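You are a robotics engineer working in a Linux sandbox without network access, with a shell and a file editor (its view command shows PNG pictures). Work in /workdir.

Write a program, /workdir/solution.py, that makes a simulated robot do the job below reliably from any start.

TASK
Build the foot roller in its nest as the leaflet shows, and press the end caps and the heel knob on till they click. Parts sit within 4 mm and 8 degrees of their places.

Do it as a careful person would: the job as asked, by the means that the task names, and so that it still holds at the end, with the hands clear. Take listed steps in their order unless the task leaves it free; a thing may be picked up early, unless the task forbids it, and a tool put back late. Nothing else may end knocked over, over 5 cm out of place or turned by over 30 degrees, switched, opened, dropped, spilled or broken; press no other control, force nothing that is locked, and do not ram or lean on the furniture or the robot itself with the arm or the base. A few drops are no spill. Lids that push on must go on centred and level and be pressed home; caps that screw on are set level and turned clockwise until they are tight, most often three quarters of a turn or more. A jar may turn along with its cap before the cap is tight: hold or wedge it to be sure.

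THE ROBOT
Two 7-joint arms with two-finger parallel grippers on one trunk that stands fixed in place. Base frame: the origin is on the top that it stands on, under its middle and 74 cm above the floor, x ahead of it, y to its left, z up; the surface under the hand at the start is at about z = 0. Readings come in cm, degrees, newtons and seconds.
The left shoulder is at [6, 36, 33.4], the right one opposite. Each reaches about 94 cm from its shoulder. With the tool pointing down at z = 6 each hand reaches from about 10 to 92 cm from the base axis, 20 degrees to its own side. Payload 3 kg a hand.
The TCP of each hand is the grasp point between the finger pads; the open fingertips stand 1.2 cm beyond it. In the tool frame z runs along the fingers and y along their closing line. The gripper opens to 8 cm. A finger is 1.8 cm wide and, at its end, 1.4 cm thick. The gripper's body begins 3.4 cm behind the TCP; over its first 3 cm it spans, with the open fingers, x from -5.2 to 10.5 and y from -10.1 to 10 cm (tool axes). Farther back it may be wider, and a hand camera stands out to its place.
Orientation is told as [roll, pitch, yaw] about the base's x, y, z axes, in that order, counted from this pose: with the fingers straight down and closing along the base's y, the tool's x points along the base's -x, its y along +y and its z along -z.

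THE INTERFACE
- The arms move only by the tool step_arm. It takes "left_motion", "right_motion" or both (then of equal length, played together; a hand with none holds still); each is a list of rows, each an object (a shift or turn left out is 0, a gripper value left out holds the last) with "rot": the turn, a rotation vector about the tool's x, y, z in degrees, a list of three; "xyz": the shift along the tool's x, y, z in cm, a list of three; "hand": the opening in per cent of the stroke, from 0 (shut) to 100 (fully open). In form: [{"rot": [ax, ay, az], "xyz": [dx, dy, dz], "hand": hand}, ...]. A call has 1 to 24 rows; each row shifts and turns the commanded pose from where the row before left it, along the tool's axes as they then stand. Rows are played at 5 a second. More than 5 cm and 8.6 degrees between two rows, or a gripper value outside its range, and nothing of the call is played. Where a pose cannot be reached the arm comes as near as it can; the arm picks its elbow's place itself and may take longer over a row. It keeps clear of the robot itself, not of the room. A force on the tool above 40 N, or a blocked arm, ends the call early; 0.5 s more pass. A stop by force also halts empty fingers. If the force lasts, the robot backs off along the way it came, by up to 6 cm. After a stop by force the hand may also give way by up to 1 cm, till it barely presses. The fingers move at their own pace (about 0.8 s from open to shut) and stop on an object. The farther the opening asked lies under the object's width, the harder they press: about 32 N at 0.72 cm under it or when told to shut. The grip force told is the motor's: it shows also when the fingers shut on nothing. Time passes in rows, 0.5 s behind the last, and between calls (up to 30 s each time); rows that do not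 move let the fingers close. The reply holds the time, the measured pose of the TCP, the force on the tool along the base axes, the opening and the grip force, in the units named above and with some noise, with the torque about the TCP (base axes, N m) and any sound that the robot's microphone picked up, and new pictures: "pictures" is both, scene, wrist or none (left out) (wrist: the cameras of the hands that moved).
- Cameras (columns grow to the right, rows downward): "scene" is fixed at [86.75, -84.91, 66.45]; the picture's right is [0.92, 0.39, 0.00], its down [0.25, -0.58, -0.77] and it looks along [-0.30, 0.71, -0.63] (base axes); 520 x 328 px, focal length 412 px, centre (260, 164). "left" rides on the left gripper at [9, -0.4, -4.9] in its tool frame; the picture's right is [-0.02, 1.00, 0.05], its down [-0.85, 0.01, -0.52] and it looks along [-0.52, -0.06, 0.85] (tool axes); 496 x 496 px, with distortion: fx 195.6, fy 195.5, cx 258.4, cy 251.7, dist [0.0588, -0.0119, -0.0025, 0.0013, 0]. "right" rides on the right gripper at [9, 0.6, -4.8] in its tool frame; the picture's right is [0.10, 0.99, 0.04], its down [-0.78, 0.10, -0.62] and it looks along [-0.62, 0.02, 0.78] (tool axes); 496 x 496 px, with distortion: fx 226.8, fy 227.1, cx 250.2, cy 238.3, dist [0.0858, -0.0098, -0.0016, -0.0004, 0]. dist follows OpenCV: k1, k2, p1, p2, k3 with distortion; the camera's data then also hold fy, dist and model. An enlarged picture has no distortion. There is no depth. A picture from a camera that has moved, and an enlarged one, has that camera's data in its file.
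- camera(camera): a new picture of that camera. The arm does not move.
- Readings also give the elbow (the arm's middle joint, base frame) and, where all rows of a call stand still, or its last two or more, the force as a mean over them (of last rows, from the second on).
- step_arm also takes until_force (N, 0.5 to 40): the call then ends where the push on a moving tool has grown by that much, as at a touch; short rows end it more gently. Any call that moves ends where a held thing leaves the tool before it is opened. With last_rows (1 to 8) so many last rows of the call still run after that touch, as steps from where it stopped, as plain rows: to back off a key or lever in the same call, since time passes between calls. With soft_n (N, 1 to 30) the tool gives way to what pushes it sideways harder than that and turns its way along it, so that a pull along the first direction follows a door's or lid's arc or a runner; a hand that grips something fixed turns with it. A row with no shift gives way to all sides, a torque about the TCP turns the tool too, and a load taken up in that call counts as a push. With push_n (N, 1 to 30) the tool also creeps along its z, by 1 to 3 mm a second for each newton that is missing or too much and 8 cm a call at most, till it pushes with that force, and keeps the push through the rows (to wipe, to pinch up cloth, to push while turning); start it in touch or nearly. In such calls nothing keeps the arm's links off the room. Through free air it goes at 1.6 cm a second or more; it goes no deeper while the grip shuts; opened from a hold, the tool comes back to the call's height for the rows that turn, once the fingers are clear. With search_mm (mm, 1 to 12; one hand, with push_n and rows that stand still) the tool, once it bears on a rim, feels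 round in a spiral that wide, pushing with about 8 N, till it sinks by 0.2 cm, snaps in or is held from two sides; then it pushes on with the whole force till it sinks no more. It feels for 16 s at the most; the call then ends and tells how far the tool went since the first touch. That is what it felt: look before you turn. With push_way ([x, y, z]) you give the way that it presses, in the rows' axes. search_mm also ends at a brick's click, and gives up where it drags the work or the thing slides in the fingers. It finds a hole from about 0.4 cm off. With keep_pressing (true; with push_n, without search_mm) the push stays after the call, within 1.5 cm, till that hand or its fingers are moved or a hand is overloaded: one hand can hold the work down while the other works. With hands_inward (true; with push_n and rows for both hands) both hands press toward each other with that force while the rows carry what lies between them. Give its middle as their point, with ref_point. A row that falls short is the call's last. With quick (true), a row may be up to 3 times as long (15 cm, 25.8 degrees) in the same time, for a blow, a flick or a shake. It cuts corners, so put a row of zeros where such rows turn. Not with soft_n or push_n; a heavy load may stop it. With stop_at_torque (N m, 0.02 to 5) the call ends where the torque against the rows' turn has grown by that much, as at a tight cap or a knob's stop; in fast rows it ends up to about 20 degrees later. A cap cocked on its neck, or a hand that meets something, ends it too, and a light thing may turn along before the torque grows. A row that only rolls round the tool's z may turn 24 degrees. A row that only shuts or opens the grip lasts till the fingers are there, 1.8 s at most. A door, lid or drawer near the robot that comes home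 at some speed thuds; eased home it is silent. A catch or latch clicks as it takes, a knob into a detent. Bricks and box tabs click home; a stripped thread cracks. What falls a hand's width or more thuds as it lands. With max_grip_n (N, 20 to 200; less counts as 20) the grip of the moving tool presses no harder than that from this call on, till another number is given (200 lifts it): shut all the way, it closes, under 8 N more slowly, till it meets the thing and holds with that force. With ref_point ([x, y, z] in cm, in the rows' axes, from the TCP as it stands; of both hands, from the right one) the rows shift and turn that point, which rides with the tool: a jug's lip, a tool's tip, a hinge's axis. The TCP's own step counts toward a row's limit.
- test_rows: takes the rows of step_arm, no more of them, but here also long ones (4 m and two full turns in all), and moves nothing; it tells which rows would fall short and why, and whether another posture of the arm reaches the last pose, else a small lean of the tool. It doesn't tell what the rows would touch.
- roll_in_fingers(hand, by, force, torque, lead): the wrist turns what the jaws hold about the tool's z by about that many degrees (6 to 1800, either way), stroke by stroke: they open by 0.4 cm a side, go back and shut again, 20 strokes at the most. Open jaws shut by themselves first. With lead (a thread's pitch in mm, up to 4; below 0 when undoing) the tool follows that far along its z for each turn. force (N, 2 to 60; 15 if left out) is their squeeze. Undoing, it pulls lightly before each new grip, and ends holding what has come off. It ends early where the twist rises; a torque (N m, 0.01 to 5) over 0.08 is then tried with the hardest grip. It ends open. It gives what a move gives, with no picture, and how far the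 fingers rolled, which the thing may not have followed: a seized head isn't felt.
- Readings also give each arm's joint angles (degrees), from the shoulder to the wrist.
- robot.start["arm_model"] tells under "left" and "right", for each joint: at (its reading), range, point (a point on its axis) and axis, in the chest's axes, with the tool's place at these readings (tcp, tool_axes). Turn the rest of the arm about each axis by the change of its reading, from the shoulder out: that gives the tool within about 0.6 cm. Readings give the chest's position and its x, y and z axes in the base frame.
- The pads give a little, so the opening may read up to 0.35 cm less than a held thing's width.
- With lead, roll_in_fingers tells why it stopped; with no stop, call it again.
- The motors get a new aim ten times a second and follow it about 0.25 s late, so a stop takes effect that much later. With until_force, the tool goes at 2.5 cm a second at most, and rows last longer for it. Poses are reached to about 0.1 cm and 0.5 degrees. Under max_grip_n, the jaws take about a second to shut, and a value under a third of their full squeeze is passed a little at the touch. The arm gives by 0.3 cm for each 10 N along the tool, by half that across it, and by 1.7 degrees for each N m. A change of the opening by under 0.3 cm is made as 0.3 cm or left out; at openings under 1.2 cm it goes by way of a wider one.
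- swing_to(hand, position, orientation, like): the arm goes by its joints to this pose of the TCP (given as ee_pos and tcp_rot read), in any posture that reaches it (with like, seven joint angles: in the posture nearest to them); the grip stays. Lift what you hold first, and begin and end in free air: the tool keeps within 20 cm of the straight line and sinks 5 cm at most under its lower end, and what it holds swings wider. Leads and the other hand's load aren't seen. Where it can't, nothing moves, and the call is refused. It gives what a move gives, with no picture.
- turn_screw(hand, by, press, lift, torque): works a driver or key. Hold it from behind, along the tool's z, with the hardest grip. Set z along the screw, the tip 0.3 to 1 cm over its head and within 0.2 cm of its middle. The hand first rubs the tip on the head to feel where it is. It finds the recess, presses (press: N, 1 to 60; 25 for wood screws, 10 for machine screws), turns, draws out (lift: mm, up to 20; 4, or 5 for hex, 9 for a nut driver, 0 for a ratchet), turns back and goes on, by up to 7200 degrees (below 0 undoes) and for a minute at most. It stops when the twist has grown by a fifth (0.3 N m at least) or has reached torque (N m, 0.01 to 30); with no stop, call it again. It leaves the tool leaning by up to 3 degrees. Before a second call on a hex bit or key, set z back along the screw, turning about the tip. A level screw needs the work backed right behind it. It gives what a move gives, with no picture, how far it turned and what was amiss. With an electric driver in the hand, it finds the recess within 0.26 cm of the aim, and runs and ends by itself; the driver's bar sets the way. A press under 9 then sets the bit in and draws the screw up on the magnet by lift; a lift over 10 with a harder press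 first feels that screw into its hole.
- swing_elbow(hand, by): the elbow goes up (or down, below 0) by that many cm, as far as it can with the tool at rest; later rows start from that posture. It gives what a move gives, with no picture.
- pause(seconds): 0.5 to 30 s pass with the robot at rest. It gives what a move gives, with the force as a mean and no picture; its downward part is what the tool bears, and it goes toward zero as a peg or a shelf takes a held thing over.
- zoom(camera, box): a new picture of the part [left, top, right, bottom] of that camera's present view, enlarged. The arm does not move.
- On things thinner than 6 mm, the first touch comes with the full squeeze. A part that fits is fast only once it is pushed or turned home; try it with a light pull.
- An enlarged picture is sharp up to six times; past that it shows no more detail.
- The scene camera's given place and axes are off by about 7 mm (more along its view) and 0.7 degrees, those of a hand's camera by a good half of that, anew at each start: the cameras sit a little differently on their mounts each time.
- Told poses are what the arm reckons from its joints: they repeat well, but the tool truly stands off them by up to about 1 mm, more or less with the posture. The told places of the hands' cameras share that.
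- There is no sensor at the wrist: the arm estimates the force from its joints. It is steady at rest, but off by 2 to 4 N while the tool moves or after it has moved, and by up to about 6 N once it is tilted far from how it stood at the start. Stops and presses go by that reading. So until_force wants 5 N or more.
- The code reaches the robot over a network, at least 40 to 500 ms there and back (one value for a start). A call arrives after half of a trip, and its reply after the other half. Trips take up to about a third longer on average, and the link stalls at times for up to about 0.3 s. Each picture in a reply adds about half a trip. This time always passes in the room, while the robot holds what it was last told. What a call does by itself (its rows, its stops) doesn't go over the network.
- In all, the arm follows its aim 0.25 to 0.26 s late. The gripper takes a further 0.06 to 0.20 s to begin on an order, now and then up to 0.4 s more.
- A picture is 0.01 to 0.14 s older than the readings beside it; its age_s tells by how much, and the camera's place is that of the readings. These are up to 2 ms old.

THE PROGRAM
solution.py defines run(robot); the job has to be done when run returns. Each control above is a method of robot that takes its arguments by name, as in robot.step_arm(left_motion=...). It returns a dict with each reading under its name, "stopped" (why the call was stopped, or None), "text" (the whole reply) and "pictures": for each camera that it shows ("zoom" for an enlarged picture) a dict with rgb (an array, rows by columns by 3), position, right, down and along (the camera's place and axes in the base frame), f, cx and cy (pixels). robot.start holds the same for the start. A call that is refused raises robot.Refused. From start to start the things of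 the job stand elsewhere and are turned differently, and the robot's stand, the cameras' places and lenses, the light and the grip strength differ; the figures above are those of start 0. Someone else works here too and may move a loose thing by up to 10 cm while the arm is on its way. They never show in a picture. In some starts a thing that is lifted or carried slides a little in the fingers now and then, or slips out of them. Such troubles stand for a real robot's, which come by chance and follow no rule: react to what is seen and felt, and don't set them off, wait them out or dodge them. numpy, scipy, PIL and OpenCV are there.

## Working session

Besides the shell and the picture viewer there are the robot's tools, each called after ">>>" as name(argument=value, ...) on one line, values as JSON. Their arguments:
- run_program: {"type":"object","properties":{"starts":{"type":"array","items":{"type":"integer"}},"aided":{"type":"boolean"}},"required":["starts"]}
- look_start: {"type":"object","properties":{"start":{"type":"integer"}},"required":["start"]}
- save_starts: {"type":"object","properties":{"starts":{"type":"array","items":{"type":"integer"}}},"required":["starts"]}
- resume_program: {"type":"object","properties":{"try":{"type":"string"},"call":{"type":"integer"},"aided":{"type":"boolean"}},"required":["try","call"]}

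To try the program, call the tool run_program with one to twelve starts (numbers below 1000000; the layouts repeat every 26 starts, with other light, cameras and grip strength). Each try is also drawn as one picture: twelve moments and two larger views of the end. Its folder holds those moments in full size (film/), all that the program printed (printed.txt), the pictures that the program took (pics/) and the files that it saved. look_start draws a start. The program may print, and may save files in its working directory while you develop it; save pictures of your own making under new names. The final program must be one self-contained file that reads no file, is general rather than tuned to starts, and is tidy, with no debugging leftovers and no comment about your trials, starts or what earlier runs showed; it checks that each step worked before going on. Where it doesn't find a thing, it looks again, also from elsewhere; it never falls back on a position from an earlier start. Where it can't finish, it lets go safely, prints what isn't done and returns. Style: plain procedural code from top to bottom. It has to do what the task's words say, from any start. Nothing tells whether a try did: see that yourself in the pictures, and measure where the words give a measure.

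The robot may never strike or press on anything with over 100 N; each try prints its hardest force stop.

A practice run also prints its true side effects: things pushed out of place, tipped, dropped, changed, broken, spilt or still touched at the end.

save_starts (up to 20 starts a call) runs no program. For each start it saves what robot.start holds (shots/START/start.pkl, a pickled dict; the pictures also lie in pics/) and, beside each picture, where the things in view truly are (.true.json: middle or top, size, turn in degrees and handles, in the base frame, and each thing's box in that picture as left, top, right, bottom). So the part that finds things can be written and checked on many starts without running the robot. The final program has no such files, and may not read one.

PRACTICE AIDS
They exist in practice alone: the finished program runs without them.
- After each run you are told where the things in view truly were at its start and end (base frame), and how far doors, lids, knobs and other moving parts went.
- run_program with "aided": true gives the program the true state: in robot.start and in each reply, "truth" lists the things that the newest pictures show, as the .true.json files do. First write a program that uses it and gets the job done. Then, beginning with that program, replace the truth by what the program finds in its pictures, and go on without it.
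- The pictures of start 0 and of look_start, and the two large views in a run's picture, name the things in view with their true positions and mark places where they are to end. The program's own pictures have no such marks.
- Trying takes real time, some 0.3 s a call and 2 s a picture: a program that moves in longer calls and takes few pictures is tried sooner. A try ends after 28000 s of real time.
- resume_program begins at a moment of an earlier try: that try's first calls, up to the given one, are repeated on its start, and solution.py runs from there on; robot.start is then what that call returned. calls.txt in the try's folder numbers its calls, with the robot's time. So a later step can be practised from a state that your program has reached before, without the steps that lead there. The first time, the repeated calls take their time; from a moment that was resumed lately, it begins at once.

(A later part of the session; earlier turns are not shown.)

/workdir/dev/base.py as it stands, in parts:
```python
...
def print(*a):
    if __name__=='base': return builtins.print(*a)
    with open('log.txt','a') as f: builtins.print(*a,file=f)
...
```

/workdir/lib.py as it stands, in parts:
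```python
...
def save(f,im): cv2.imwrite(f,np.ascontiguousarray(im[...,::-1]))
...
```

>>> run_program(starts=[20,21,22,23,24,25,208,212,222,224])

```text
start 20: the program ran to its end; ended at 1575 s after 805 calls; force stops 0; side effects: none; picture: runs/045_start20/film.png
truly, at the start (base frame, cm): ribbed brown roller middle [70.6, -4.9, 2.1], turned 59.0 degrees; fluted teal roller middle [83.8, -5.2, 2.1], turned 59.0 degrees; fluted teal roller middle [74.1, 0.8, 2.1], turned 59.0 degrees; ribbed brown roller middle [78.9, -2.2, 2.1], turned 59.0 degrees; roller axle middle [32.0, 8.5, 1.7], turned -121.0 degrees; fluted teal roller middle [71.7, -21.0, 2.2], turned -143.0 degrees; ribbed brown roller middle [75.5, -7.9, 2.1], turned 59.0 degrees; ribbed brown roller middle [82.0, -11.9, 2.2], turned -129.0 degrees; fluted teal roller middle [78.4, -17.3, 2.2], turned 70.0 degrees; roller axle middle [30.1, 5.3, 1.7], turned -121.0 degrees; ribbed brown roller middle [72.0, -13.6, 2.1], turned 59.0 degrees; fluted teal roller middle [67.2, -10.4, 2.2], turned -121.0 degrees; fluted teal roller middle [67.9, -18.9, 2.1], turned 58.0 degrees; ribbed brown roller middle [63.7, -16.3, 2.1], turned 59.0 degrees; roller axle middle [28.1, 2.0, 1.7], turned -121.0 degrees; axle end cap middle [26.2, 27.6, 1.5], turned 53.0 degrees
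truly, at the end (base frame, cm): ribbed brown roller middle [53.8, 12.9, 3.2], turned 58.0 degrees; fluted teal roller middle [58.0, 3.4, 3.2], turned -122.0 degrees; fluted teal roller middle [56.3, 11.4, 3.2], turned 58.0 degrees; ribbed brown roller middle [61.1, 8.4, 3.2], turned 58.0 degrees; roller axle middle [57.1, 10.9, 3.2], turned 58.0 degrees; fluted teal roller middle [50.1, 1.3, 3.2], turned 58.0 degrees; ribbed brown roller middle [55.6, 4.9, 3.2], turned -122.0 degrees; ribbed brown roller middle [55.0, -1.7, 3.2], turned -122.0 degrees; fluted teal roller middle [52.5, -0.2, 3.2], turned -122.0 degrees; roller axle middle [54.0, 5.8, 3.2], turned -122.0 degrees; ribbed brown roller middle [47.7, 2.8, 3.2], turned -122.0 degrees; fluted teal roller middle [58.7, 9.9, 3.2], turned 58.0 degrees; fluted teal roller middle [50.7, 7.9, 3.2], turned -121.0 degrees; ribbed brown roller middle [53.2, 6.4, 3.2], turned -122.0 degrees; roller axle middle [50.9, 0.8, 3.2], turned 58.0 degrees; axle end cap middle [61.2, 1.4, 3.2], turned -121.0 degrees
The foot roller is built.

start 21: the program ran to its end; ended at 1924 s after 881 calls; force stops 0; side effects: none; picture: runs/045_start21/film.png
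truly, at the start (base frame, cm): ribbed brown roller middle [53.6, -42.4, 2.0], turned 11.0 degrees; fluted teal roller middle [73.3, -33.9, 2.0], turned 8.0 degrees; fluted teal roller middle [60.4, -41.5, 2.0], turned 8.0 degrees; ribbed brown roller middle [52.9, -36.6, 2.0], turned -172.0 degrees; roller axle middle [52.1, 5.1, 1.5], turned -172.0 degrees; fluted teal roller middle [68.2, -46.5, 2.0], turned -172.0 degrees; ribbed brown roller middle [66.7, -36.2, 2.0], turned 15.0 degrees; ribbed brown roller middle [59.8, -36.9, 2.0], turned 4.0 degrees; fluted teal roller middle [61.1, -47.4, 2.0], turned 8.0 degrees; roller axle middle [48.2, 4.6, 1.5], turned -172.0 degrees; ribbed brown roller middle [67.2, -40.6, 2.0], turned 8.0 degrees; fluted teal roller middle [54.4, -48.3, 2.0], turned 3.0 degrees; fluted teal roller middle [74.8, -45.6, 2.0], turned 6.0 degrees; ribbed brown roller middle [74.1, -39.7, 2.0], turned 11.0 degrees; roller axle middle [44.3, 4.0, 1.5], turned -172.0 degrees; axle end cap middle [64.0, 20.5, 1.3], turned 8.0 degrees
truly, at the end (base frame, cm): ribbed brown roller middle [59.0, -20.1, 3.1], turned -173.0 degrees; fluted teal roller middle [70.3, -12.6, 3.1], turned -172.0 degrees; fluted teal roller middle [70.7, -15.5, 3.1], turned -172.0 degrees; ribbed brown roller middle [64.6, -16.3, 3.1], turned -172.0 degrees; roller axle middle [70.4, -13.6, 3.1], turned 8.0 degrees; fluted teal roller middle [63.9, -10.5, 3.1], turned -172.0 degrees; ribbed brown roller middle [69.9, -9.7, 3.1], turned 8.0 degrees; ribbed brown roller middle [64.2, -13.4, 3.1], turned -172.0 degrees; fluted teal roller middle [58.2, -14.2, 3.1], turned -172.0 degrees; roller axle middle [64.4, -14.4, 3.1], turned 8.0 degrees; ribbed brown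 roller middle [57.8, -11.3, 3.1], turned -172.0 degrees; fluted teal roller middle [58.6, -17.1, 3.1], turned -172.0 degrees; fluted teal roller middle [65.0, -19.3, 3.1], turned -172.0 degrees; ribbed brown roller middle [71.1, -18.5, 3.1], turned -172.0 degrees; roller axle middle [58.3, -15.2, 3.1], turned 8.0 degrees; axle end cap middle [71.6, -22.3, 3.1], turned -172.0 degrees
The foot roller is built.

start 22: the program ran to its end; ended at 1586 s after 878 calls; force stops 0; side effects: none; picture: runs/045_start22/film.png
truly, at the start (base frame, cm): ribbed brown roller middle [75.5, -39.2, 2.3], turned 12.0 degrees; fluted teal roller middle [73.0, -27.9, 2.3], turned 12.0 degrees; fluted teal roller middle [66.4, -29.3, 2.3], turned 12.0 degrees; ribbed brown roller middle [74.2, -33.5, 2.3], turned 12.0 degrees; roller axle middle [49.5, 8.4, 1.9], turned -168.0 degrees; fluted teal roller middle [69.0, -40.6, 2.4], turned -166.0 degrees; ribbed brown roller middle [67.6, -34.9, 2.3], turned 12.0 degrees; ribbed brown roller middle [55.4, -42.3, 2.4], turned 11.0 degrees; fluted teal roller middle [62.3, -42.0, 2.3], turned 12.0 degrees; roller axle middle [45.7, 7.6, 1.9], turned -168.0 degrees; ribbed brown roller middle [61.1, -36.4, 2.3], turned 12.0 degrees; fluted teal roller middle [59.8, -30.7, 2.3], turned 12.0 degrees; fluted teal roller middle [53.2, -32.1, 2.3], turned 12.0 degrees; ribbed brown roller middle [54.5, -37.8, 2.3], turned 12.0 degrees; roller axle middle [41.9, 6.8, 1.9], turned -168.0 degrees; axle end cap middle [60.0, 23.8, 1.7], turned 9.0 degrees
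truly, at the end (base frame, cm): ribbed brown roller middle [58.0, -15.6, 3.4], turned -168.0 degrees; fluted teal roller middle [68.4, -7.4, 3.4], turned -168.0 degrees; fluted teal roller middle [69.1, -10.2, 3.4], turned -168.0 degrees; ribbed brown roller middle [67.8, -4.6, 3.4], turned -168.0 degrees; roller axle middle [68.7, -8.4, 3.5], turned 12.0 degrees; fluted teal roller middle [57.4, -12.7, 3.4], turned 12.0 degrees; ribbed brown roller middle [69.7, -13.1, 3.4], turned -168.0 degrees; ribbed brown roller middle [56.2, -7.1, 3.4], turned -168.0 degrees; fluted teal roller middle [56.8, -9.9, 3.4], turned -168.0 degrees; roller axle middle [62.8, -9.6, 3.5], turned 12.0 degrees; ribbed brown roller middle [62.6, -8.6, 3.4], turned -168.0 degrees; fluted teal roller middle [62.0, -5.8, 3.4], turned -168.0 degrees; fluted teal roller middle [63.8, -14.3, 3.4], turned -168.0 degrees; ribbed brown roller middle [63.2, -11.5, 3.4], turned -168.0 degrees; roller axle middle [57.0, -10.9, 3.5], turned 12.0 degrees; axle end cap middle [70.5, -16.8, 3.5], turned -168.0 degrees
The foot roller is built.

start 23: the program ran to its end; ended at 1521 s after 781 calls; force stops 0; side effects: none; picture: runs/045_start23/film.png
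truly, at the start (base frame, cm): ribbed brown roller middle [56.3, -47.9, 2.5], turned 3.0 degrees; fluted teal roller middle [55.7, -36.3, 2.5], turned 3.0 degrees; fluted teal roller middle [56.0, -42.1, 2.5], turned 3.0 degrees; ribbed brown roller middle [42.6, -44.1, 2.5], turned 5.0 degrees; roller axle middle [45.0, 3.7, 2.0], turned -177.0 degrees; fluted teal roller middle [63.1, -47.6, 2.5], turned 3.0 degrees; ribbed brown roller middle [49.3, -42.4, 2.5], turned 3.0 degrees; ribbed brown roller middle [49.0, -36.7, 2.5], turned 3.0 degrees; fluted teal roller middle [49.6, -48.2, 2.5], turned 3.0 degrees; roller axle middle [41.2, 3.5, 2.0], turned -177.0 degrees; ribbed brown roller middle [62.8, -42.5, 2.5], turned 4.0 degrees; fluted teal roller middle [43.0, -48.5, 2.5], turned -177.0 degrees; fluted teal roller middle [62.7, -36.0, 2.5], turned -177.0 degrees; ribbed brown roller middle [42.3, -37.0, 2.5], turned 3.0 degrees; roller axle middle [37.3, 3.3, 2.0], turned -177.0 degrees; axle end cap middle [59.9, 18.9, 1.8], turned 7.0 degrees
truly, at the end (base frame, cm): ribbed brown roller middle [49.7, -21.4, 3.5], turned -177.0 degrees; fluted teal roller middle [61.5, -17.8, 3.5], turned -177.0 degrees; fluted teal roller middle [55.2, -12.4, 3.5], turned -177.0 degrees; ribbed brown roller middle [49.3, -12.7, 3.5], turned 3.0 degrees; roller axle middle [61.4, -15.9, 3.6], turned 3.0 degrees; fluted teal roller middle [55.7, -21.1, 3.5], turned -177.0 degrees; ribbed brown roller middle [55.5, -18.2, 3.5], turned -177.0 degrees; ribbed brown roller middle [61.2, -12.1, 3.5], turned -177.0 degrees; fluted teal roller middle [49.4, -15.6, 3.5], turned -177.0 degrees; roller axle middle [55.4, -16.3, 3.6], turned 3.0 degrees; ribbed brown roller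 middle [61.6, -20.7, 3.5], turned -177.0 degrees; fluted teal roller middle [49.5, -18.5, 3.5], turned 3.0 degrees; fluted teal roller middle [61.4, -14.9, 3.5], turned 3.0 degrees; ribbed brown roller middle [55.4, -15.3, 3.5], turned -177.0 degrees; roller axle middle [49.5, -16.6, 3.6], turned 3.0 degrees; axle end cap middle [61.8, -24.5, 3.6], turned -177.0 degrees
The foot roller is built.

start 24: the program ran to its end; ended at 1824 s after 987 calls; force stops 0; side effects: none; picture: runs/045_start24/film.png
truly, at the start (base frame, cm): ribbed brown roller middle [19.9, -9.7, 2.4], turned -58.0 degrees; fluted teal roller middle [30.2, -26.2, 2.4], turned -58.0 degrees; fluted teal roller middle [31.5, -17.8, 2.4], turned -58.0 degrees; ribbed brown roller middle [15.3, -12.8, 2.5], turned 122.0 degrees; roller axle middle [60.1, 9.9, 2.0], turned 122.0 degrees; fluted teal roller middle [24.8, -7.0, 2.5], turned 122.0 degrees; ribbed brown roller middle [26.8, -20.7, 2.4], turned -58.0 degrees; ribbed brown roller middle [22.2, -23.8, 2.5], turned 122.0 degrees; fluted teal roller middle [35.1, -23.5, 2.5], turned 122.0 degrees; roller axle middle [58.1, 13.0, 2.0], turned 122.0 degrees; ribbed brown roller middle [21.7, -16.4, 2.5], turned -62.0 degrees; fluted teal roller middle [17.7, -18.9, 2.5], turned 127.0 degrees; fluted teal roller middle [23.8, -30.3, 2.5], turned -62.0 degrees; ribbed brown roller middle [28.1, -12.3, 2.4], turned -58.0 degrees; roller axle middle [56.1, 16.2, 2.0], turned 122.0 degrees; axle end cap middle [79.7, 4.7, 1.8], turned 122.0 degrees
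truly, at the end (base frame, cm): ribbed brown roller middle [46.7, -9.0, 3.5], turned 122.0 degrees; fluted teal roller middle [44.3, -10.5, 3.5], turned 122.0 degrees; fluted teal roller middle [49.7, -13.9, 3.5], turned 122.0 degrees; ribbed brown roller middle [41.3, -5.7, 3.5], turned 122.0 degrees; roller axle middle [51.3, -13.0, 3.5], turned -58.0 degrees; fluted teal roller middle [51.4, -6.1, 3.5], turned 122.0 degrees; ribbed brown roller middle [47.4, -15.4, 3.5], turned 122.0 degrees; ribbed brown roller middle [48.3, -1.2, 3.5], turned -58.0 degrees; fluted teal roller middle [52.1, -12.4, 3.5], turned -58.0 degrees; roller axle middle [48.2, -8.1, 3.5], turned -58.0 degrees; ribbed brown roller middle [49.0, -7.6, 3.5], turned 122.0 degrees; fluted teal roller middle [43.6, -4.2, 3.5], turned 122.0 degrees; fluted teal roller middle [46.0, -2.7, 3.5], turned -58.0 degrees; ribbed brown roller middle [54.5, -11.0, 3.5], turned 122.0 degrees; roller axle middle [45.2, -3.2, 3.5], turned -58.0 degrees; axle end cap middle [44.3, -17.3, 3.5], turned -58.0 degrees
The foot roller is built.

start 25: the program ran to its end; ended at 1509 s after 782 calls; force stops 0; side effects: none; picture: runs/045_start25/film.png
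truly, at the start (base frame, cm): ribbed brown roller middle [50.7, -33.9, 2.4], turned 11.0 degrees; fluted teal roller middle [56.2, -27.0, 2.4], turned 10.0 degrees; fluted teal roller middle [49.8, -28.2, 2.4], turned -169.0 degrees; ribbed brown roller middle [69.5, -24.5, 2.4], turned 11.0 degrees; roller axle middle [47.0, 12.2, 1.9], turned -169.0 degrees; fluted teal roller middle [62.9, -25.8, 2.4], turned 11.0 degrees; ribbed brown roller middle [58.5, -38.3, 2.4], turned -169.0 degrees; ribbed brown roller middle [70.7, -30.2, 2.4], turned -169.0 degrees; fluted teal roller middle [64.1, -31.4, 2.4], turned -169.0 degrees; roller axle middle [43.2, 11.5, 1.9], turned -169.0 degrees; ribbed brown roller middle [51.9, -39.5, 2.4], turned -169.0 degrees; fluted teal roller middle [57.5, -32.6, 2.4], turned -169.0 degrees; fluted teal roller middle [71.5, -35.9, 2.4], turned 10.0 degrees; ribbed brown roller middle [65.1, -37.0, 2.4], turned -169.0 degrees; roller axle middle [39.4, 10.8, 1.9], turned -169.0 degrees; axle end cap middle [60.3, 26.9, 1.7], turned 25.0 degrees
truly, at the end (base frame, cm): ribbed brown roller middle [59.7, -5.1, 3.4], turned -170.0 degrees; fluted teal roller middle [66.0, -6.9, 3.4], turned -170.0 degrees; fluted teal roller middle [59.1, -2.3, 3.4], turned -170.0 degrees; ribbed brown roller middle [65.0, -1.2, 3.4], turned -170.0 degrees; roller axle middle [65.7, -5.0, 3.5], turned 10.0 degrees; fluted teal roller middle [65.5, -4.0, 3.4], turned -170.0 degrees; ribbed brown roller middle [53.3, -3.3, 3.4], turned 10.0 degrees; ribbed brown roller middle [66.6, -9.7, 3.4], turned 10.0 degrees; fluted teal roller middle [60.7, -10.8, 3.4], turned -170.0 degrees; roller axle middle [59.8, -6.1, 3.5], turned -170.0 degrees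; ribbed brown roller middle [54.9, -11.8, 3.4], turned 10.0 degrees; fluted teal roller middle [53.8, -6.2, 3.4], turned 10.0 degrees; fluted teal roller middle [54.3, -9.0, 3.4], turned -170.0 degrees; ribbed brown roller middle [60.2, -7.9, 3.4], turned 10.0 degrees; roller axle middle [54.0, -7.1, 3.5], turned 10.0 degrees; axle end cap middle [67.2, -13.4, 3.5], turned -170.0 degrees
The foot roller is built.

start 208: the program ran to its end; ended at 1413 s after 806 calls; force stops 0; side effects: none; picture: runs/045_start208/film.png
truly, at the start (base frame, cm): ribbed brown roller middle [68.8, -46.8, 2.5], turned 4.0 degrees; fluted teal roller middle [68.6, -41.2, 2.5], turned 2.0 degrees; fluted teal roller middle [61.9, -35.7, 2.5], turned 2.0 degrees; ribbed brown roller middle [68.5, -35.5, 2.5], turned 2.0 degrees; roller axle middle [52.2, 3.5, 2.1], turned -178.0 degrees; fluted teal roller middle [48.8, -36.1, 2.5], turned -174.0 degrees; ribbed brown roller middle [62.1, -40.8, 2.5], turned -5.0 degrees; ribbed brown roller middle [49.3, -49.4, 2.5], turned -175.0 degrees; fluted teal roller middle [55.7, -47.2, 2.5], turned 2.0 degrees; roller axle middle [48.5, 3.4, 2.1], turned -178.0 degrees; ribbed brown roller middle [55.5, -41.6, 2.5], turned 2.0 degrees; fluted teal roller middle [62.4, -47.0, 2.5], turned -178.0 degrees; fluted teal roller middle [49.0, -41.7, 2.5], turned 4.0 degrees; ribbed brown roller middle [55.5, -35.9, 2.5], turned -178.0 degrees; roller axle middle [44.7, 3.3, 2.1], turned -178.0 degrees; axle end cap middle [67.0, 18.0, 1.9], turned 2.0 degrees
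truly, at the end (base frame, cm): ribbed brown roller middle [56.0, -12.5, 3.5], turned -179.0 degrees; fluted teal roller middle [67.8, -17.9, 3.5], turned -179.0 degrees; fluted teal roller middle [67.7, -15.0, 3.5], turned -179.0 degrees; ribbed brown roller middle [67.7, -12.2, 3.5], turned -179.0 degrees; roller axle middle [67.8, -16.0, 3.6], turned 1.0 degrees; fluted teal roller middle [61.8, -12.4, 3.5], turned 1.0 degrees; ribbed brown roller middle [61.9, -15.2, 3.5], turned -179.0 degrees; ribbed brown roller middle [56.2, -21.0, 3.5], turned 1.0 degrees; fluted teal roller middle [56.1, -15.3, 3.5], turned -179.0 degrees; roller axle middle [61.9, -16.1, 3.6], turned 1.0 degrees; ribbed brown roller middle [62.0, -18.0, 3.5], turned -179.0 degrees; fluted teal roller middle [56.2, -18.1, 3.5], turned -179.0 degrees; fluted teal roller middle [62.1, -20.8, 3.5], turned -179.0 degrees; ribbed brown roller middle [67.9, -20.7, 3.5], turned -179.0 degrees; roller axle middle [56.1, -16.3, 3.6], turned 1.0 degrees; axle end cap middle [68.0, -24.4, 3.6], turned -179.0 degrees
The foot roller is built.

start 212: the program ran to its end; ended at 1431 s after 796 calls; force stops 0; side effects: none; picture: runs/045_start212/film.png
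truly, at the start (base frame, cm): ribbed brown roller middle [60.6, -28.8, 2.2], turned -148.0 degrees; fluted teal roller middle [54.7, -32.5, 2.2], turned -148.0 degrees; fluted teal roller middle [66.4, -25.2, 2.2], turned 35.0 degrees; ribbed brown roller middle [66.8, -39.0, 2.2], turned 32.0 degrees; roller axle middle [36.7, 5.5, 1.7], turned -148.0 degrees; fluted teal roller middle [78.8, -31.5, 2.2], turned -148.0 degrees; ribbed brown roller middle [69.5, -30.3, 2.2], turned 32.0 degrees; ribbed brown roller middle [75.4, -26.6, 2.2], turned 32.0 degrees; fluted teal roller middle [72.3, -21.5, 2.2], turned 32.0 degrees; roller axle middle [33.3, 3.4, 1.7], turned -148.0 degrees; ribbed brown roller middle [64.0, -34.4, 2.2], turned 28.0 degrees; fluted teal roller middle [60.4, -41.8, 2.2], turned 28.0 degrees; fluted teal roller middle [57.7, -37.6, 2.2], turned 32.0 degrees; ribbed brown roller middle [72.9, -35.2, 2.2], turned -148.0 degrees; roller axle middle [29.9, 1.3, 1.7], turned -148.0 degrees; axle end cap middle [42.4, 26.6, 1.5], turned 32.0 degrees
truly, at the end (base frame, cm): ribbed brown roller middle [59.1, -0.7, 3.2], turned 32.0 degrees; fluted teal roller middle [53.9, -3.9, 3.2], turned 32.0 degrees; fluted teal roller middle [62.3, -5.8, 3.2], turned -148.0 degrees; ribbed brown roller middle [48.6, -7.1, 3.2], turned -148.0 degrees; roller axle middle [61.2, -4.1, 3.3], turned 32.0 degrees; fluted teal roller middle [51.8, -12.2, 3.2], turned -148.0 degrees; ribbed brown roller middle [55.5, -6.4, 3.2], turned -148.0 degrees; ribbed brown roller middle [63.8, -8.3, 3.2], turned -148.0 degrees; fluted teal roller middle [60.7, -3.2, 3.2], turned -148.0 degrees; roller axle middle [56.0, -7.3, 3.3], turned 32.0 degrees; ribbed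 brown roller middle [57.0, -9.0, 3.2], turned 32.0 degrees; fluted teal roller middle [50.2, -9.7, 3.2], turned -148.0 degrees; fluted teal roller middle [58.6, -11.5, 3.2], turned -148.0 degrees; ribbed brown roller middle [53.3, -14.8, 3.2], turned 32.0 degrees; roller axle middle [50.7, -10.5, 3.3], turned -148.0 degrees; axle end cap middle [65.9, -11.6, 3.3], turned -148.0 degrees
The foot roller is built.

start 222: the program ran to its end; ended at 1320 s after 746 calls; force stops 0; side effects: none; picture: runs/045_start222/film.png
truly, at the start (base frame, cm): ribbed brown roller middle [45.8, -45.2, 1.9], turned -176.0 degrees; fluted teal roller middle [52.0, -39.1, 1.9], turned -176.0 degrees; fluted teal roller middle [58.0, -31.4, 1.9], turned 0.0 degrees; ribbed brown roller middle [44.9, -34.0, 1.9], turned 4.0 degrees; roller axle middle [46.9, 5.6, 1.4], turned -176.0 degrees; fluted teal roller middle [58.9, -44.3, 1.9], turned 180.0 degrees; ribbed brown roller middle [58.4, -38.7, 1.9], turned 4.0 degrees; ribbed brown roller middle [52.2, -43.3, 1.9], turned 8.0 degrees; fluted teal roller middle [64.7, -32.6, 1.9], turned -176.0 degrees; roller axle middle [43.1, 5.4, 1.4], turned -176.0 degrees; ribbed brown roller middle [51.5, -32.7, 1.9], turned -179.0 degrees; fluted teal roller middle [65.5, -43.9, 1.9], turned -176.0 degrees; fluted teal roller middle [45.5, -39.6, 1.9], turned -176.0 degrees; ribbed brown roller middle [64.9, -37.5, 1.9], turned 6.0 degrees; roller axle middle [39.4, 5.1, 1.4], turned 4.0 degrees; axle end cap middle [60.9, 20.7, 1.2], turned -176.0 degrees
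truly, at the end (base frame, cm): ribbed brown roller middle [51.6, -18.6, 2.9], turned 4.0 degrees; fluted teal roller middle [56.8, -9.8, 2.9], turned -176.0 degrees; fluted teal roller middle [62.8, -12.2, 2.9], turned -176.0 degrees; ribbed brown roller middle [57.0, -12.6, 2.9], turned -176.0 degrees; roller axle middle [62.9, -13.2, 3.0], turned 4.0 degrees; fluted teal roller middle [51.2, -13.0, 2.9], turned 4.0 degrees; ribbed brown roller middle [57.2, -15.4, 2.9], turned -176.0 degrees; ribbed brown roller middle [51.0, -10.2, 2.9], turned 4.0 degrees; fluted teal roller middle [63.0, -15.0, 2.9], turned 4.0 degrees; roller axle middle [51.3, -13.9, 3.0], turned 4.0 degrees; ribbed brown roller middle [62.6, -9.4, 2.9], turned 4.0 degrees; fluted teal roller middle [51.4, -15.8, 2.9], turned 4.0 degrees; fluted teal roller middle [57.4, -18.2, 2.9], turned -176.0 degrees; ribbed brown roller middle [63.2, -17.8, 2.9], turned -176.0 degrees; roller axle middle [57.1, -13.6, 3.0], turned 4.0 degrees; axle end cap middle [63.4, -21.5, 3.0], turned -176.0 degrees
The foot roller is built.

start 224: the program ran to its end; ended at 1636 s after 870 calls; force stops 0; side effects: none; picture: runs/045_start224/film.png
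truly, at the start (base frame, cm): ribbed brown roller middle [35.7, -19.1, 1.8], turned -47.0 degrees; fluted teal roller middle [31.5, -23.3, 1.8], turned 133.0 degrees; fluted teal roller middle [40.0, -15.1, 1.8], turned -47.0 degrees; ribbed brown roller middle [40.4, -24.2, 1.8], turned -44.0 degrees; roller axle middle [64.3, 19.7, 1.3], turned 133.0 degrees; fluted teal roller middle [45.8, -19.2, 1.8], turned 136.0 degrees; ribbed brown roller middle [26.3, -9.0, 1.8], turned -47.0 degrees; ribbed brown roller middle [37.2, -8.5, 1.8], turned -70.0 degrees; fluted teal roller middle [30.6, -4.9, 1.8], turned -47.0 degrees; roller axle middle [61.7, 22.6, 1.3], turned 133.0 degrees; ribbed brown roller middle [31.0, -14.0, 1.8], turned -47.0 degrees; fluted teal roller middle [22.9, -12.2, 1.8], turned 137.0 degrees; fluted teal roller middle [36.0, -28.2, 1.8], turned -47.0 degrees; ribbed brown roller middle [26.6, -18.1, 1.8], turned -47.0 degrees; roller axle middle [59.0, 25.5, 1.3], turned 133.0 degrees; axle end cap middle [85.7, 20.8, 1.1], turned -35.0 degrees
truly, at the end (base frame, cm): ribbed brown roller middle [56.2, -0.8, 2.9], turned -47.0 degrees; fluted teal roller middle [51.9, -4.8, 2.9], turned -47.0 degrees; fluted teal roller middle [58.2, -7.3, 2.9], turned 133.0 degrees; ribbed brown roller middle [56.0, -9.3, 2.9], turned 133.0 degrees; roller axle middle [59.6, -5.9, 2.9], turned -47.0 degrees; fluted teal roller middle [60.4, -5.3, 2.9], turned -47.0 degrees; ribbed brown roller middle [54.2, 5.8, 2.9], turned -47.0 degrees; ribbed brown roller middle [62.5, -3.2, 2.9], turned 133.0 degrees; fluted teal roller middle [58.4, 1.2, 2.9], turned 133.0 degrees; roller axle middle [55.5, -1.5, 2.9], turned -47.0 degrees; ribbed brown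 roller middle [54.0, -2.8, 2.9], turned -47.0 degrees; fluted teal roller middle [52.1, 3.7, 2.9], turned -47.0 degrees; fluted teal roller middle [49.9, 1.7, 2.9], turned 133.0 degrees; ribbed brown roller middle [47.7, -0.3, 2.9], turned 133.0 degrees; roller axle middle [51.3, 3.1, 2.9], turned -47.0 degrees; axle end cap middle [44.9, -2.9, 2.9], turned 133.0 degrees
The foot roller is built.
```

```bash
cd /workdir && cmp solution.py /tmp/final_a.py && echo same && ls -d runs/045* && ls runs/045_start20* && ls runs/045_start20*/film && ls runs/045_start20*/pics | tail -8
```

```text
same
runs/045_start20
runs/045_start208
runs/045_start21
runs/045_start212
runs/045_start22
runs/045_start222
runs/045_start224
runs/045_start23
runs/045_start24
runs/045_start25
runs/045_start20:
calls.txt
film
film.png
pics
printed.txt
solution.py

runs/045_start208:
calls.txt
film
film.png
pics
printed.txt
solution.py
runs/045_start20/film:
00_0s.png
01_47s.png
02_79s.png
03_148s.png
04_240s.png
05_370s.png
06_516s.png
07_718s.png
08_889s.png
09_1105s.png
10_1291s.png
11_1575s.png

runs/045_start208/film:
00_0s.png
01_43s.png
02_98s.png
03_157s.png
04_223s.png
05_315s.png
06_492s.png
07_686s.png
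08_851s.png
09_996s.png
10_1235s.png
11_1413s.png
811_zoom.json
811_zoom.png
822_zoom.json
822_zoom.png
834_zoom.json
834_zoom.png
859_zoom.json
859_zoom.png
```

View /workdir/runs/045_start20/film.png

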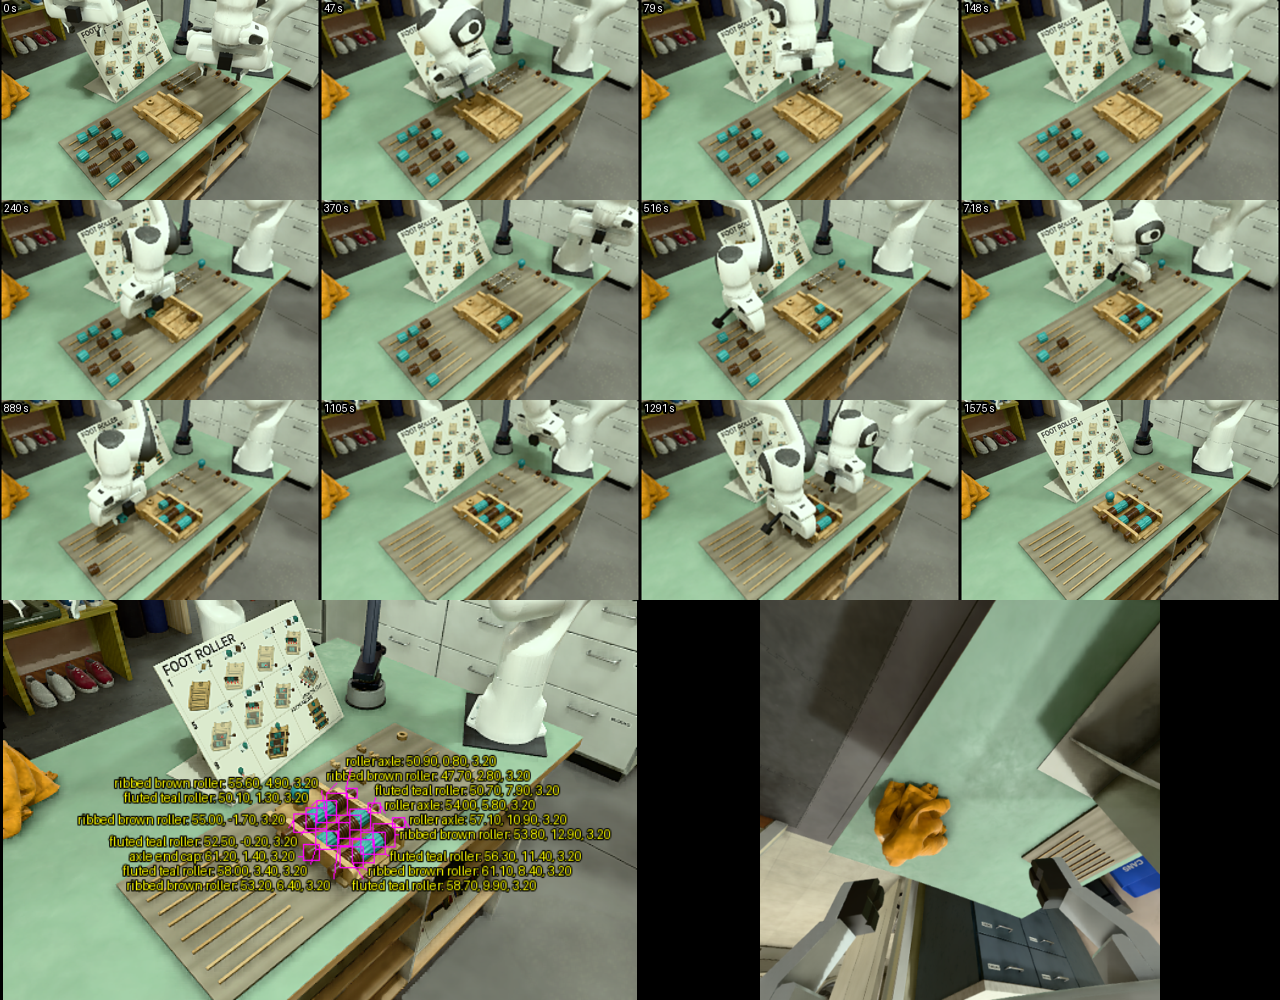

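```bash
cd /workdir && for d in runs/045*; do echo $d; cat $d/printed.txt | head -5; ls $d/pics | grep png | tail -4 | tr '\n' ' '; echo; wc -l < $d/calls.txt; done; python3 -c "
from PIL import Image
print(Image.open('runs/045_start20/film.png').size, Image.open('runs/045_start20/film/11_1575s.png').size)"
```

```text
runs/045_start20
The foot roller is built.
822_zoom.png 827_zoom.png 836_zoom.png 864_zoom.png 
805
runs/045_start208
The foot roller is built.
811_zoom.png 822_zoom.png 834_zoom.png 859_zoom.png 
806
runs/045_start21
The foot roller is built.
900_zoom.png 910_zoom.png 922_zoom.png 944_zoom.png 
881
runs/045_start212
The foot roller is built.
812_zoom.png 820_zoom.png 829_zoom.png 851_zoom.png 
796
runs/045_start22
The foot roller is built.
889_zoom.png 897_zoom.png 907_zoom.png 934_zoom.png 
878
runs/045_start222
The foot roller is built.
761_zoom.png 766_zoom.png 778_zoom.png 797_zoom.png 
746
runs/045_start224
The foot roller is built.
886_zoom.png 895_zoom.png 907_zoom.png 928_zoom.png 
870
runs/045_start23
The foot roller is built.
794_zoom.png 798_zoom.png 810_zoom.png 836_zoom.png 
781
runs/045_start24
The foot roller is built.
931_zoom.png 941_zoom.png 959_zoom.png 967_zoom.png 
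987
runs/045_start25
The foot roller is built.
797_zoom.png 803_zoom.png 816_zoom.png 839_zoom.png 
782
(1280, 1000) (640, 400)
```

```bash
cd /workdir && python3 -c "
from PIL import Image, ImageDraw
import glob,os
ds=[f'runs/045_start{s}' for s in (20,21,22,23,24,25,208,212,222,224)]
W=Image.new('RGB',(640*3,400*4))
Z=Image.new('RGB',(480*4,480*3))
for i,d in enumerate(ds):
    f=sorted(glob.glob(d+'/film/*.png'))[-1]
    im=Image.open(f).convert('RGB'); ImageDraw.Draw(im).text((5,385),d,fill=(255,255,0))
    W.paste(im,(640*(i%3),400*(i//3)))
    f=sorted(glob.glob(d+'/pics/*.png'),key=lambda p:int(os.path.basename(p).split('_')[0]))[-1]
    im=Image.open(f).convert('RGB'); print(f,im.size); im.thumbnail((480,480)); ImageDraw.Draw(im).text((5,5),d,fill=(255,255,0))
    Z.paste(im,(480*(i%4),480*(i//4)))
W.save('/tmp/ends.png'); Z.save('/tmp/zends.png')
"; tail -30 runs/045_start24/calls.txt | cut -c1-160
```

```text
runs/045_start20/pics/864_zoom.png (496, 496)
runs/045_start21/pics/944_zoom.png (496, 496)
runs/045_start22/pics/934_zoom.png (496, 496)
runs/045_start23/pics/836_zoom.png (496, 496)
runs/045_start24/pics/1049_zoom.png (496, 496)
runs/045_start25/pics/839_zoom.png (496, 496)
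runs/045_start208/pics/859_zoom.png (496, 496)
runs/045_start212/pics/851_zoom.png (496, 496)
runs/045_start222/pics/797_zoom.png (496, 496)
runs/045_start224/pics/928_zoom.png (496, 496)
958 1779.7 s step_arm
959 1780.0 s test_rows
960 1783.3 s step_arm
961 1784.5 s swing_elbow
962 1784.7 s test_rows
963 1787.8 s step_arm
964 1789.0 s swing_elbow
965 1789.1 s zoom
966 1790.9 s step_arm
967 1794.0 s step_arm
968 1794.9 s step_arm
969 1795.9 s step_arm
970 1796.7 s step_arm
971 1797.6 s step_arm
972 1798.5 s step_arm
973 1799.4 s step_arm
974 1801.1 s step_arm
975 1802.2 s step_arm
976 1804.1 s step_arm
977 1804.4 s test_rows
978 1808.9 s step_arm
979 1809.1 s test_rows
980 1813.8 s step_arm
981 1815.2 s step_arm
982 1815.5 s zoom
983 1816.3 s test_rows
984 1819.5 s step_arm
985 1819.7 s test_rows
986 1822.8 s step_arm
987 1824.3 s swing_elbow
```

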